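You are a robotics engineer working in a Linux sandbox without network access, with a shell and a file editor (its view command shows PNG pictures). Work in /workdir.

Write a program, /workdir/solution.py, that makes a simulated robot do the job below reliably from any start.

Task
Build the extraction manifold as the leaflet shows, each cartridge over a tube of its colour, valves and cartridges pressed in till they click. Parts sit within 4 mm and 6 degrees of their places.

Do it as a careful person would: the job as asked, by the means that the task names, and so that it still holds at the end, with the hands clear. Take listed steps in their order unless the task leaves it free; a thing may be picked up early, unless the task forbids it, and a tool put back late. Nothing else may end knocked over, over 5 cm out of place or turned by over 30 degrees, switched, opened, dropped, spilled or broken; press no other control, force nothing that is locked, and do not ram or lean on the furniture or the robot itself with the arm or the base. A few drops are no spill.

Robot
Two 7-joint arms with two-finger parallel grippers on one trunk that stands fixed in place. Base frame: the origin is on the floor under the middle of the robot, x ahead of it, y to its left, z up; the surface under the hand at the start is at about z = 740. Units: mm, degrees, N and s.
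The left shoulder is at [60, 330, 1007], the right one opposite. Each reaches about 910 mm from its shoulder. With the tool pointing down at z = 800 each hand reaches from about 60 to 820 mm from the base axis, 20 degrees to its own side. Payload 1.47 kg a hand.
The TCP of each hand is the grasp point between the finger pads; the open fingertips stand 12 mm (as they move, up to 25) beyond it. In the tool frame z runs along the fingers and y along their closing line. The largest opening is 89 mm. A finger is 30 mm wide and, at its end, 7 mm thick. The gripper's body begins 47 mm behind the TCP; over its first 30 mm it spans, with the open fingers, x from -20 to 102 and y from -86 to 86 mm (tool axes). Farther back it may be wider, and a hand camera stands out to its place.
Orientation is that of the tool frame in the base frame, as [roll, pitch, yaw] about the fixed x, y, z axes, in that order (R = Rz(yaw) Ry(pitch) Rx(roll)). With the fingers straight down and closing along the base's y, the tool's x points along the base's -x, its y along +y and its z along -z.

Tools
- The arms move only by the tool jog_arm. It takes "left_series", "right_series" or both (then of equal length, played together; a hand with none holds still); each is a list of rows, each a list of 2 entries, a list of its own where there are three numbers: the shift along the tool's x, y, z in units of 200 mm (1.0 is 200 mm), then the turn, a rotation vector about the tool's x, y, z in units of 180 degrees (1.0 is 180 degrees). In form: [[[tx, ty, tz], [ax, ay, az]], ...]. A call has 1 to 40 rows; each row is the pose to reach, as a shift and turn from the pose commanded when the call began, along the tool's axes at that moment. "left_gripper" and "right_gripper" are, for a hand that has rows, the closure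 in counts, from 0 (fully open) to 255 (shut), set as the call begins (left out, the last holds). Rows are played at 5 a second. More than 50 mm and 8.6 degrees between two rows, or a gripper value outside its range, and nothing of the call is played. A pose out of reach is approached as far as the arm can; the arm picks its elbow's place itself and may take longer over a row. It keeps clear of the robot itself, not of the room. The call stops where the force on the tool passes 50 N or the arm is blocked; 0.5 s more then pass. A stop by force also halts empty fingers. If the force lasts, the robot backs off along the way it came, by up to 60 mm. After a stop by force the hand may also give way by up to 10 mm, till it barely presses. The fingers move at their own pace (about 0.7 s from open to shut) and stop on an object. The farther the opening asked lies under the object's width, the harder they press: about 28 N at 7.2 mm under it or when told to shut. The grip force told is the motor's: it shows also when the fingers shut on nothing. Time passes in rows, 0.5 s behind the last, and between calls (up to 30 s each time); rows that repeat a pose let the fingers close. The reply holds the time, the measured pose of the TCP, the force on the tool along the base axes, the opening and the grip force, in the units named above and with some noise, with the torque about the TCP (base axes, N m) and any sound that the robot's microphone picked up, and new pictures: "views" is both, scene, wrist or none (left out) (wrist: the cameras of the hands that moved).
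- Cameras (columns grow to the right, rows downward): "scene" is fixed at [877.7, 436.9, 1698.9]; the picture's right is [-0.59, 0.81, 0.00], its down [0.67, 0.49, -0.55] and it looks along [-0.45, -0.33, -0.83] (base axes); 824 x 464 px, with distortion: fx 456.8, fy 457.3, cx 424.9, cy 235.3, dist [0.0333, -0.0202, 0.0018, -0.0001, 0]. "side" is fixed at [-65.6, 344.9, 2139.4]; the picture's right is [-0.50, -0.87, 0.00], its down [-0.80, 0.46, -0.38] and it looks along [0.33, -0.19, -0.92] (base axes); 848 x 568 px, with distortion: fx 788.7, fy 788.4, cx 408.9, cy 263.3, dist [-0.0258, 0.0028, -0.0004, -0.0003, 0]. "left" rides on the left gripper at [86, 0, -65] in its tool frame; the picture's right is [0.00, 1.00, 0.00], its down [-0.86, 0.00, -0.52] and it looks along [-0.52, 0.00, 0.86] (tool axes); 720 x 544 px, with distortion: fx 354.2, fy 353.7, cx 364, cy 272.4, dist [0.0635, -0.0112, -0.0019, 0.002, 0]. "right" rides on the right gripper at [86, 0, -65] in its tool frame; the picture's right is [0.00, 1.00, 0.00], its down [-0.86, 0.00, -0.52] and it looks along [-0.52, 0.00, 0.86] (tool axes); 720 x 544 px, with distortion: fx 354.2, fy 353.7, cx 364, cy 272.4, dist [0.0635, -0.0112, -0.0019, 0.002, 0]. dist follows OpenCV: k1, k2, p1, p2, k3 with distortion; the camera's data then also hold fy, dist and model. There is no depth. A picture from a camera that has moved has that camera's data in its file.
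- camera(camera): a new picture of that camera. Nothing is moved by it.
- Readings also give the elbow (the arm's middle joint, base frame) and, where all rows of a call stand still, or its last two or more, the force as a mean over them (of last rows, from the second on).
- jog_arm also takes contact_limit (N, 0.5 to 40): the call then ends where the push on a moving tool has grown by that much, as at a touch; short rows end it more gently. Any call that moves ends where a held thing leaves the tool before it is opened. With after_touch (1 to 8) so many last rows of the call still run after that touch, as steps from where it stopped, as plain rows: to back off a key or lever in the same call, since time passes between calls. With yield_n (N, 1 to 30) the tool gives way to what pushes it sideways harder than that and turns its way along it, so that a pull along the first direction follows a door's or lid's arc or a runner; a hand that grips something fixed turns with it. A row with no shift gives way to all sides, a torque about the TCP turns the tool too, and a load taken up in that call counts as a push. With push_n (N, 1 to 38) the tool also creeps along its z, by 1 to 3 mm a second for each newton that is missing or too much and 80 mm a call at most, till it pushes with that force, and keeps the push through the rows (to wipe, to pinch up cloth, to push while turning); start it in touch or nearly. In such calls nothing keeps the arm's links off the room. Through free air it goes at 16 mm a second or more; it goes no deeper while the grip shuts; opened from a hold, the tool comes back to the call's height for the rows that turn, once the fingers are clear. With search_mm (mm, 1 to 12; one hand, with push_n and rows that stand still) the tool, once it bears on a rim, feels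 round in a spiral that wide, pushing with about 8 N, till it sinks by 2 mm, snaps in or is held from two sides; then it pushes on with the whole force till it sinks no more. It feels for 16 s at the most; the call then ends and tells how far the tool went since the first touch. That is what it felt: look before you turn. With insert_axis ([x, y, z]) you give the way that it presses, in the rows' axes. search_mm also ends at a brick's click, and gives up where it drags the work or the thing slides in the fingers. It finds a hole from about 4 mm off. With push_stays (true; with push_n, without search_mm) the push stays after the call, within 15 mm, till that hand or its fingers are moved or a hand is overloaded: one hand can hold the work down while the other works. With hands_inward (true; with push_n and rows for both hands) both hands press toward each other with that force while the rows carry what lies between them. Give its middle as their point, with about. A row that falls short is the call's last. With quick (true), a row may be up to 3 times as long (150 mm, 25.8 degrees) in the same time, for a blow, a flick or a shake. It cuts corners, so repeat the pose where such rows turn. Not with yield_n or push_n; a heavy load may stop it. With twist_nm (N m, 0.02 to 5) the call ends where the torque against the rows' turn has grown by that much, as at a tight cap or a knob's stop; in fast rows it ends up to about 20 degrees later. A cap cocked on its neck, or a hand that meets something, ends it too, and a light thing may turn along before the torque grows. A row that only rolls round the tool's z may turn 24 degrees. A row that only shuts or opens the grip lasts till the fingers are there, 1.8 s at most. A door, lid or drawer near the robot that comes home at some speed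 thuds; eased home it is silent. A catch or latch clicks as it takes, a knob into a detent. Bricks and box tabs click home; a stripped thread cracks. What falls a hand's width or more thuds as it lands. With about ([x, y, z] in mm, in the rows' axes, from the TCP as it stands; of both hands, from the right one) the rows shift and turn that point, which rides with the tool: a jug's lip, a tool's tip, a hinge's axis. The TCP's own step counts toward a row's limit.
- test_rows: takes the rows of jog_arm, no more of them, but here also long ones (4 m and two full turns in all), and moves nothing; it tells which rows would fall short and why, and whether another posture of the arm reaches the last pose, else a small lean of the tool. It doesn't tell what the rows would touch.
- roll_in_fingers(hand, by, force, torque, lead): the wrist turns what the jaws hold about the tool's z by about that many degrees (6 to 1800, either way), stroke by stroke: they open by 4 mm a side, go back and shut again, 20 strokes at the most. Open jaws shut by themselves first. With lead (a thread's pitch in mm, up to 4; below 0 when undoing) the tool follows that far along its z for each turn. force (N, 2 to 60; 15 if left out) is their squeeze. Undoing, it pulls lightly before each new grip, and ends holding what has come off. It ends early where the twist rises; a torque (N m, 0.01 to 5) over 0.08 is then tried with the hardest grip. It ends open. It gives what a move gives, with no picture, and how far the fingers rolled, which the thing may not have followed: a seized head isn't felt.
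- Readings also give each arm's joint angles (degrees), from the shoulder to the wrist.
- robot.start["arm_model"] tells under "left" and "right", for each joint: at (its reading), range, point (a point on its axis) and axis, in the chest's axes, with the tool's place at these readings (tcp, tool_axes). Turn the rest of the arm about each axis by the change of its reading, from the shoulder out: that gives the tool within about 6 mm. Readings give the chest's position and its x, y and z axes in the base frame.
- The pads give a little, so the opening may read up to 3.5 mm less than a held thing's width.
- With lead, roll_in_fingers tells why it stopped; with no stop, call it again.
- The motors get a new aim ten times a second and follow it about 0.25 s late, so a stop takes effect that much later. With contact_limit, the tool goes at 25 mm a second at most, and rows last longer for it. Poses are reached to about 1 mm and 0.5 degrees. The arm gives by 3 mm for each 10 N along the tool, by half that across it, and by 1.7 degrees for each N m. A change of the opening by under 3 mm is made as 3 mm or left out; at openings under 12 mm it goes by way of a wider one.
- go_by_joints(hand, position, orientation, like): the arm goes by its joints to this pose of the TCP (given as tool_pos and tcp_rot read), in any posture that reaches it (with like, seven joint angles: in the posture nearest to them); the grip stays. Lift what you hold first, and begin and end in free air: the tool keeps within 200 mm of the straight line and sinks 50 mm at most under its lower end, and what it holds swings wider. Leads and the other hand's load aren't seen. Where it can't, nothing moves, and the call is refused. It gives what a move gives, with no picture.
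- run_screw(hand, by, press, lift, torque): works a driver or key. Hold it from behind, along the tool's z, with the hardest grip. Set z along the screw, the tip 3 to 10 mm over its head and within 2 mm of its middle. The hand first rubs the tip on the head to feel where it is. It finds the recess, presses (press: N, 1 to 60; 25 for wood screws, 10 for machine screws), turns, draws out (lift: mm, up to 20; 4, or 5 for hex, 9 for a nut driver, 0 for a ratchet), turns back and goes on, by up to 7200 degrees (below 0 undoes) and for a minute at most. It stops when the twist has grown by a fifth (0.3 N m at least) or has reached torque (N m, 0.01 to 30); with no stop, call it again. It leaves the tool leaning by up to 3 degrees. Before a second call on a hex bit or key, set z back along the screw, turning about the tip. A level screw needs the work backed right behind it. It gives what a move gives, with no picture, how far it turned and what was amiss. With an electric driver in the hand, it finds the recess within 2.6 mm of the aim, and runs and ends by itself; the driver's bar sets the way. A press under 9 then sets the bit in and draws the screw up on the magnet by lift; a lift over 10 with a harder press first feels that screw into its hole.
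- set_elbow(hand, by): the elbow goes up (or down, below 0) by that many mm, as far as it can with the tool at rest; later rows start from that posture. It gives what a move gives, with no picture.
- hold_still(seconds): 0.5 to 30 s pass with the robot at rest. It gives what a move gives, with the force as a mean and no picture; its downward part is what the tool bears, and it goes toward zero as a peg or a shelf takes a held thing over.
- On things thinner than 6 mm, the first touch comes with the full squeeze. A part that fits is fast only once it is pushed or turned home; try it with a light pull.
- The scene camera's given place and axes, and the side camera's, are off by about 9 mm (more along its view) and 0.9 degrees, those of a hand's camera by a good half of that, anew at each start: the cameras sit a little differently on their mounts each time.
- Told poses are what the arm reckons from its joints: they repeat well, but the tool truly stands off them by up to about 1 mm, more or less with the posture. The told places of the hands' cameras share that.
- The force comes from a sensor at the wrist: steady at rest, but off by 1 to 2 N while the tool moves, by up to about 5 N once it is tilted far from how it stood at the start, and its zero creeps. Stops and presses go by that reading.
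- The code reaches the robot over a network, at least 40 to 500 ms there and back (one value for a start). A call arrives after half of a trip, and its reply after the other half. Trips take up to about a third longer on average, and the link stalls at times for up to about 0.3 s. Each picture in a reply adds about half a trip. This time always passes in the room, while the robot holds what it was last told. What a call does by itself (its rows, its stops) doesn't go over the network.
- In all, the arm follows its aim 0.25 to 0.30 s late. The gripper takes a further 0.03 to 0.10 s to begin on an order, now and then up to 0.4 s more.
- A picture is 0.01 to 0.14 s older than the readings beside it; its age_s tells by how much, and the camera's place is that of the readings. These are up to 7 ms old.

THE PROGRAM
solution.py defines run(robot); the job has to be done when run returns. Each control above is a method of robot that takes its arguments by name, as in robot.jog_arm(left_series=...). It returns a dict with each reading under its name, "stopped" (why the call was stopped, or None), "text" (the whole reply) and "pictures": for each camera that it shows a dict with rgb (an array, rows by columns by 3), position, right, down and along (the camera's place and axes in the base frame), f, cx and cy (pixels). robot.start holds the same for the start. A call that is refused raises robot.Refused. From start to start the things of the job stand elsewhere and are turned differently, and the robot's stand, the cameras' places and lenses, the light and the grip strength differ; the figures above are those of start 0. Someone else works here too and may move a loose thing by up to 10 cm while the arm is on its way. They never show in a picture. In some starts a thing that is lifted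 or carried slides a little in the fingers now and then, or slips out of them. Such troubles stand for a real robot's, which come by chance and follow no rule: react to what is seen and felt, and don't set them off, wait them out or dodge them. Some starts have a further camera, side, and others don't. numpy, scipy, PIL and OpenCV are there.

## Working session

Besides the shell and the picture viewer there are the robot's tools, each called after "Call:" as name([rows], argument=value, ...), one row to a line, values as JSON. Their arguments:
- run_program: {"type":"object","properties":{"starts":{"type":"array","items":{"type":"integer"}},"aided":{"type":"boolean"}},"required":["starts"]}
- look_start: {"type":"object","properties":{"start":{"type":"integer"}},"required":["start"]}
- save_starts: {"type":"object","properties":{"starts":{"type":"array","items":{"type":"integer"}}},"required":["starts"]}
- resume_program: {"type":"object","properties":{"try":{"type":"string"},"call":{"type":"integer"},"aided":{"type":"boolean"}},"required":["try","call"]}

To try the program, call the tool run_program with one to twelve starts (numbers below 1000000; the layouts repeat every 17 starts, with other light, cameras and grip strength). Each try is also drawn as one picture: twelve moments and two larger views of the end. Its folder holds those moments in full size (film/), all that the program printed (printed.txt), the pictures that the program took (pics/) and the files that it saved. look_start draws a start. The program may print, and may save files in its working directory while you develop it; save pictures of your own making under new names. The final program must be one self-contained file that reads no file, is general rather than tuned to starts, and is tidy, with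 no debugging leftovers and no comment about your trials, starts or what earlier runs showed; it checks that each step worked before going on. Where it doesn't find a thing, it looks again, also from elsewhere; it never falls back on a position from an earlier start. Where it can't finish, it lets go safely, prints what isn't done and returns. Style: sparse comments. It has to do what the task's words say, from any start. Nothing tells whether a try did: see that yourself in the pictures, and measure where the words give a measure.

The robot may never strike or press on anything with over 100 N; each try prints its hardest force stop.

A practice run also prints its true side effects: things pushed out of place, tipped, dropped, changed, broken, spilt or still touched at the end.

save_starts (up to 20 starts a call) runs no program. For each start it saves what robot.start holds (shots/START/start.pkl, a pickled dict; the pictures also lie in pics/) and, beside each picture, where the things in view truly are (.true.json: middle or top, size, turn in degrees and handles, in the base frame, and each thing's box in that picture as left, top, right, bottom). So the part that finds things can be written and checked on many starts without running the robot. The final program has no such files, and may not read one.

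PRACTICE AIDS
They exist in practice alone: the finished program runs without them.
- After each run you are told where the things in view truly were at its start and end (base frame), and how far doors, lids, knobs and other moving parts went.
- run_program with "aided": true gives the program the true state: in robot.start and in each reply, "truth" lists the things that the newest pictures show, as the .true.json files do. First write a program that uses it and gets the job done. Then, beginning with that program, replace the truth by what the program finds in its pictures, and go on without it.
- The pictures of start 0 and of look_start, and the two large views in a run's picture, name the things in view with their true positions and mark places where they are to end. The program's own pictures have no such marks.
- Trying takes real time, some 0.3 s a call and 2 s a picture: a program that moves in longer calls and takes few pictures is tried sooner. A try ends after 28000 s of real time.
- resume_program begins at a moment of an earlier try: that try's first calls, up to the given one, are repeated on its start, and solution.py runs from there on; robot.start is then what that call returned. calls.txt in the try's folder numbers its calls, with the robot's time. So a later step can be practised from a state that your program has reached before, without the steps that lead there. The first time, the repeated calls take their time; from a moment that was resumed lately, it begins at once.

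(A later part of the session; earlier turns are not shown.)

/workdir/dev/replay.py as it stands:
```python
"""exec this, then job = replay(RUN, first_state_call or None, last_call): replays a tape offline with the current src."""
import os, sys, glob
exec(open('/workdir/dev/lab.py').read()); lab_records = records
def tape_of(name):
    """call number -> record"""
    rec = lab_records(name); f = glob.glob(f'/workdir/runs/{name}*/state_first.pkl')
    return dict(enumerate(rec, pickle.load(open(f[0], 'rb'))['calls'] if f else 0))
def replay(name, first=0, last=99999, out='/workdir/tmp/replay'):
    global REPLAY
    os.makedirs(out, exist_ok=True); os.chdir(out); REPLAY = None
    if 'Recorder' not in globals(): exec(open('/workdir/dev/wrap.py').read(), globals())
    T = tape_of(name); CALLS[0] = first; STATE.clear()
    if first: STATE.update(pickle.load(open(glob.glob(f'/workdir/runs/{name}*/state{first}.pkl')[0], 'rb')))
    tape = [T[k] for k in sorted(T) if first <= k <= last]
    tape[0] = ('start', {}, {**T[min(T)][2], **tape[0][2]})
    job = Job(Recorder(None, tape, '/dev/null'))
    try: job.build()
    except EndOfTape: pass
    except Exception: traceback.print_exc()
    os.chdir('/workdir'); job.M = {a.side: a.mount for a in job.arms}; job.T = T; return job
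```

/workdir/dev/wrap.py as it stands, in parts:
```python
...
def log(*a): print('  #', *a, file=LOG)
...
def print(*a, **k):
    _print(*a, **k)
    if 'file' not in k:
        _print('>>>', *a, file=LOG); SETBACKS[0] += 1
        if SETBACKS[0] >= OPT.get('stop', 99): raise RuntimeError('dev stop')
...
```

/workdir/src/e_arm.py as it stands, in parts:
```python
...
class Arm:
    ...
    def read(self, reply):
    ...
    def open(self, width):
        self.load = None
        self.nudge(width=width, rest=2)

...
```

View /workdir/tmp/m.png

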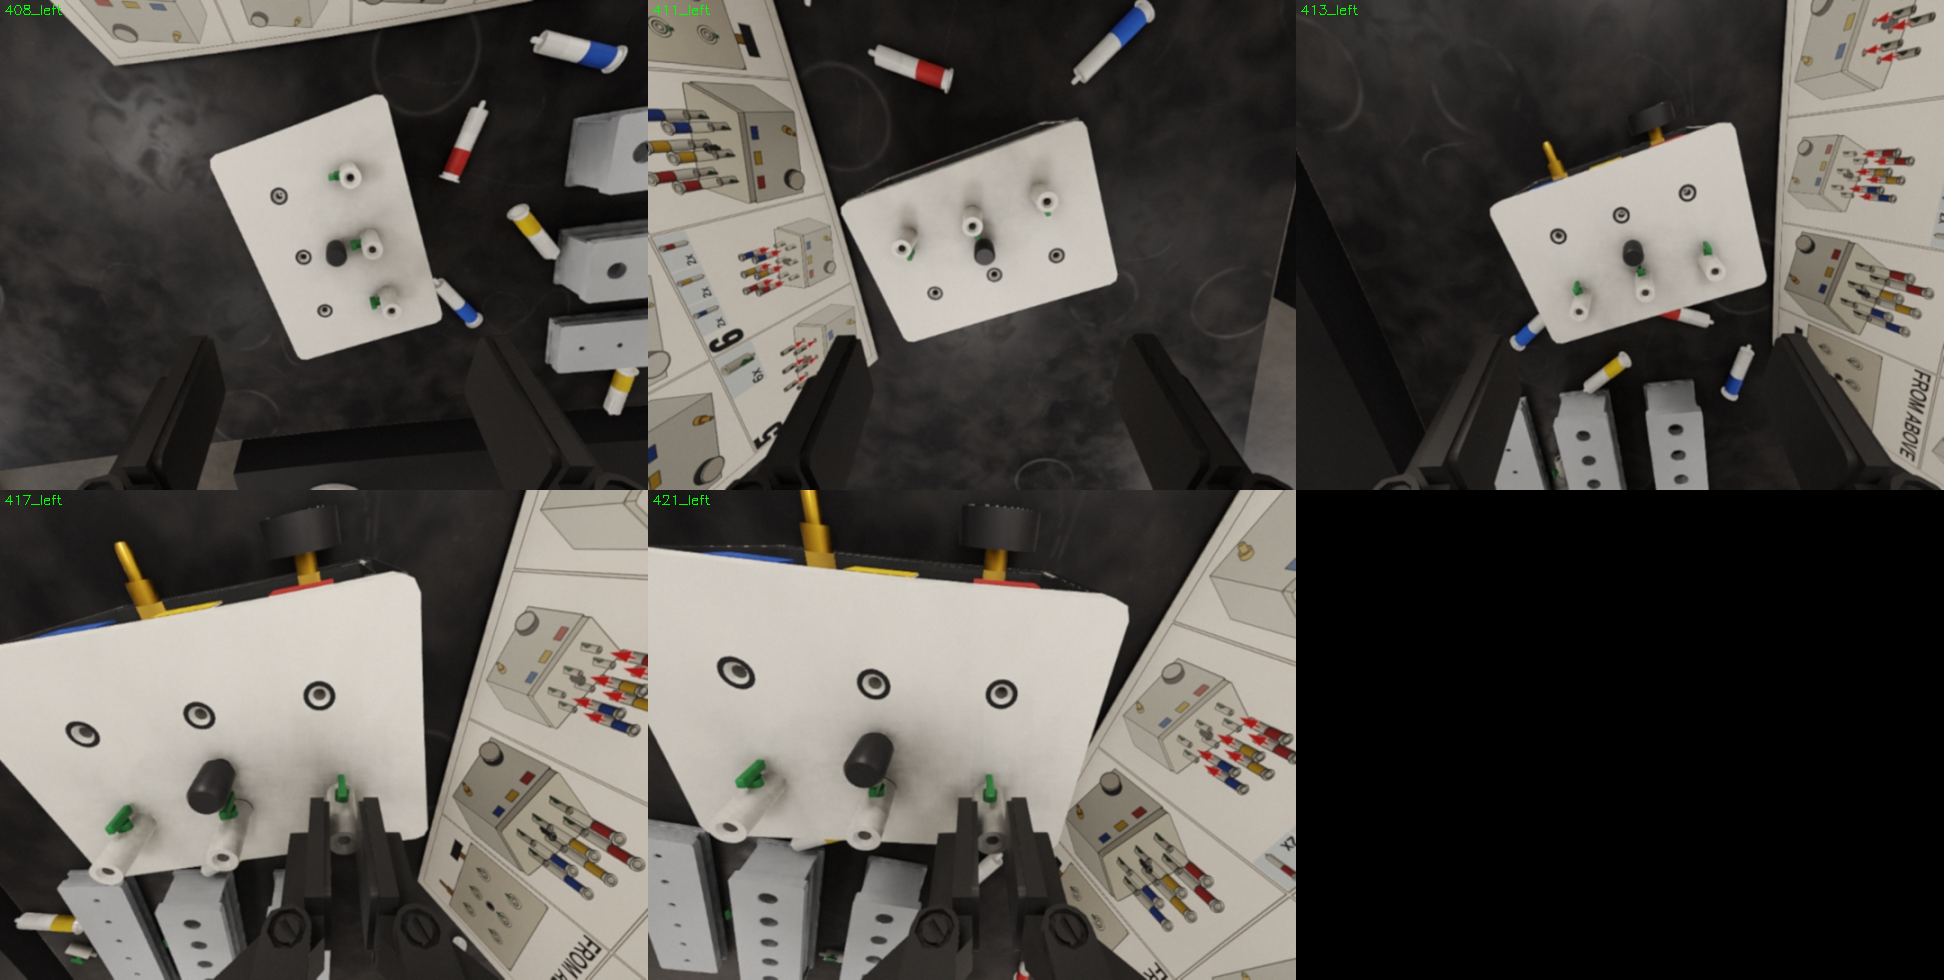

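```bash
cd /workdir; cat > tmp/a.py <<'E'
exec(open('/workdir/dev/replay.py').read())
T=tape_of('023')
L={int(l.split()[0]):l.split()[1]+' '+l.split()[2] for l in open('/workdir/runs/023_start0/log.txt') if l[0].isdigit()}
print('; '.join(f"{L[k].split('>',1)[-1]} {T[k][2]['time']-T[k-1][2]['time']:.1f}" for k in range(305,353)))
print(T[347][2]['text'][-600:]); print([k for k in T[347][2]])
E
python3 tmp/a.py
```

```text
views_of>park>travel l 4.8; inspect_rod>views_of>travel r 3.2; inspect_rod>views_of>look r 2.1; inspect_rod>views_of>travel r 3.0; inspect_rod>views_of>look r 1.0; fetch>pick>travel r 4.5; fetch>pick>jog r 1.4; pick>feel>jog r 6.4; fetch>pick>grip r 2.2; pick>rise>jog r 1.7; fetch>hand_over>travel r 2.3; fetch>hand_over>travel l 2.3; fetch>hand_over>look l 2.4; fetch>hand_over>travel l 2.5; fetch>hand_over>look l 1.0; fetch>hand_over>travel l 2.4; fetch>hand_over>jog l 1.5; hand_over>feel>jog l 2.0; fetch>hand_over>grip l 2.2; fetch>hand_over>open r 1.6; put_rod>fetch>hand_over r 1.4; put_rod>fetch>hand_over l 1.2; hand_over>park>travel r 4.4; put_rod>gauge>travel l 5.2; put_rod>gauge>jog l 1.5; gauge>feel>jog l 2.4; put_rod>gauge l 1.0; put_rod>gauge>look l 1.0; travel>rise>jog l 1.7; put_rod>aim>travel l 2.3; put_rod>aim>look l 1.8; put_rod>press>jog l 1.5; press>feel>jog l 1.7; put_rod>press>bear l 1.2; put_rod>press>bear l 1.2; put_rod>press>bear l 1.2; put_rod>press>bear l 1.1; put_rod>press>bear l 1.2; put_rod>press>bear l 1.2; put_rod>press>bear l 1.1; put_rod>press>bear l 1.2; put_rod>press>bear l 1.2; put_rod>press>bear l 1.2; put_rod>press>bear l 1.2; put_rod>press>bear l 1.1; put_rod>press>bear l 1.2; put_rod>let_go>open l 1.6; let_go>rise>jog l 1.0
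left_grip_force: 28.5
left_joint angles: [6.5, -2.2, 3.2, 129.9, 5.9, 50.9, 109.7]
left_elbow: [101.2, 322.0, 1302.0]
right_tool_pos: [330.4, -540.0, 1090.0]
right_tcp_rot: [-179.9, -0.2, 60.0]
right_ft_force: [-0.5, 0.0, 0.0]
right_wrist_torque: [-0.01, -0.07, -0.02]
right_width: 35.2
right_grip_force: 0.0
right_joint angles: [-37.6, -26.1, -0.2, 121.7, 0.0, 84.5, -97.8]
right_elbow: [-5.1, -280.1, 1293.0]
left joints allow a turn about the tool's z of: [280.0, -60.0]
chest position: [-0.1, -0.1, 1007.0]
chest axes: [[1.0, 0.0, 0.0002], [0.0, 1.0, 0.0002], [-0.0002, -0.0002, 1.0]]
heard: snap
['stopped', 'text', 'time', 'left_tool_pos', 'left_tcp_rot', 'left_ft_force', 'left_wrist_torque', 'left_width', 'left_grip_force', 'left_joint angles', 'left_elbow', 'right_tool_pos', 'right_tcp_rot', 'right_ft_force', 'right_wrist_torque', 'right_width', 'right_grip_force', 'right_joint angles', 'right_elbow', "left joints allow a turn about the tool's z of", 'chest position', 'chest axes', 'heard', 'truth', 'pictures']
```

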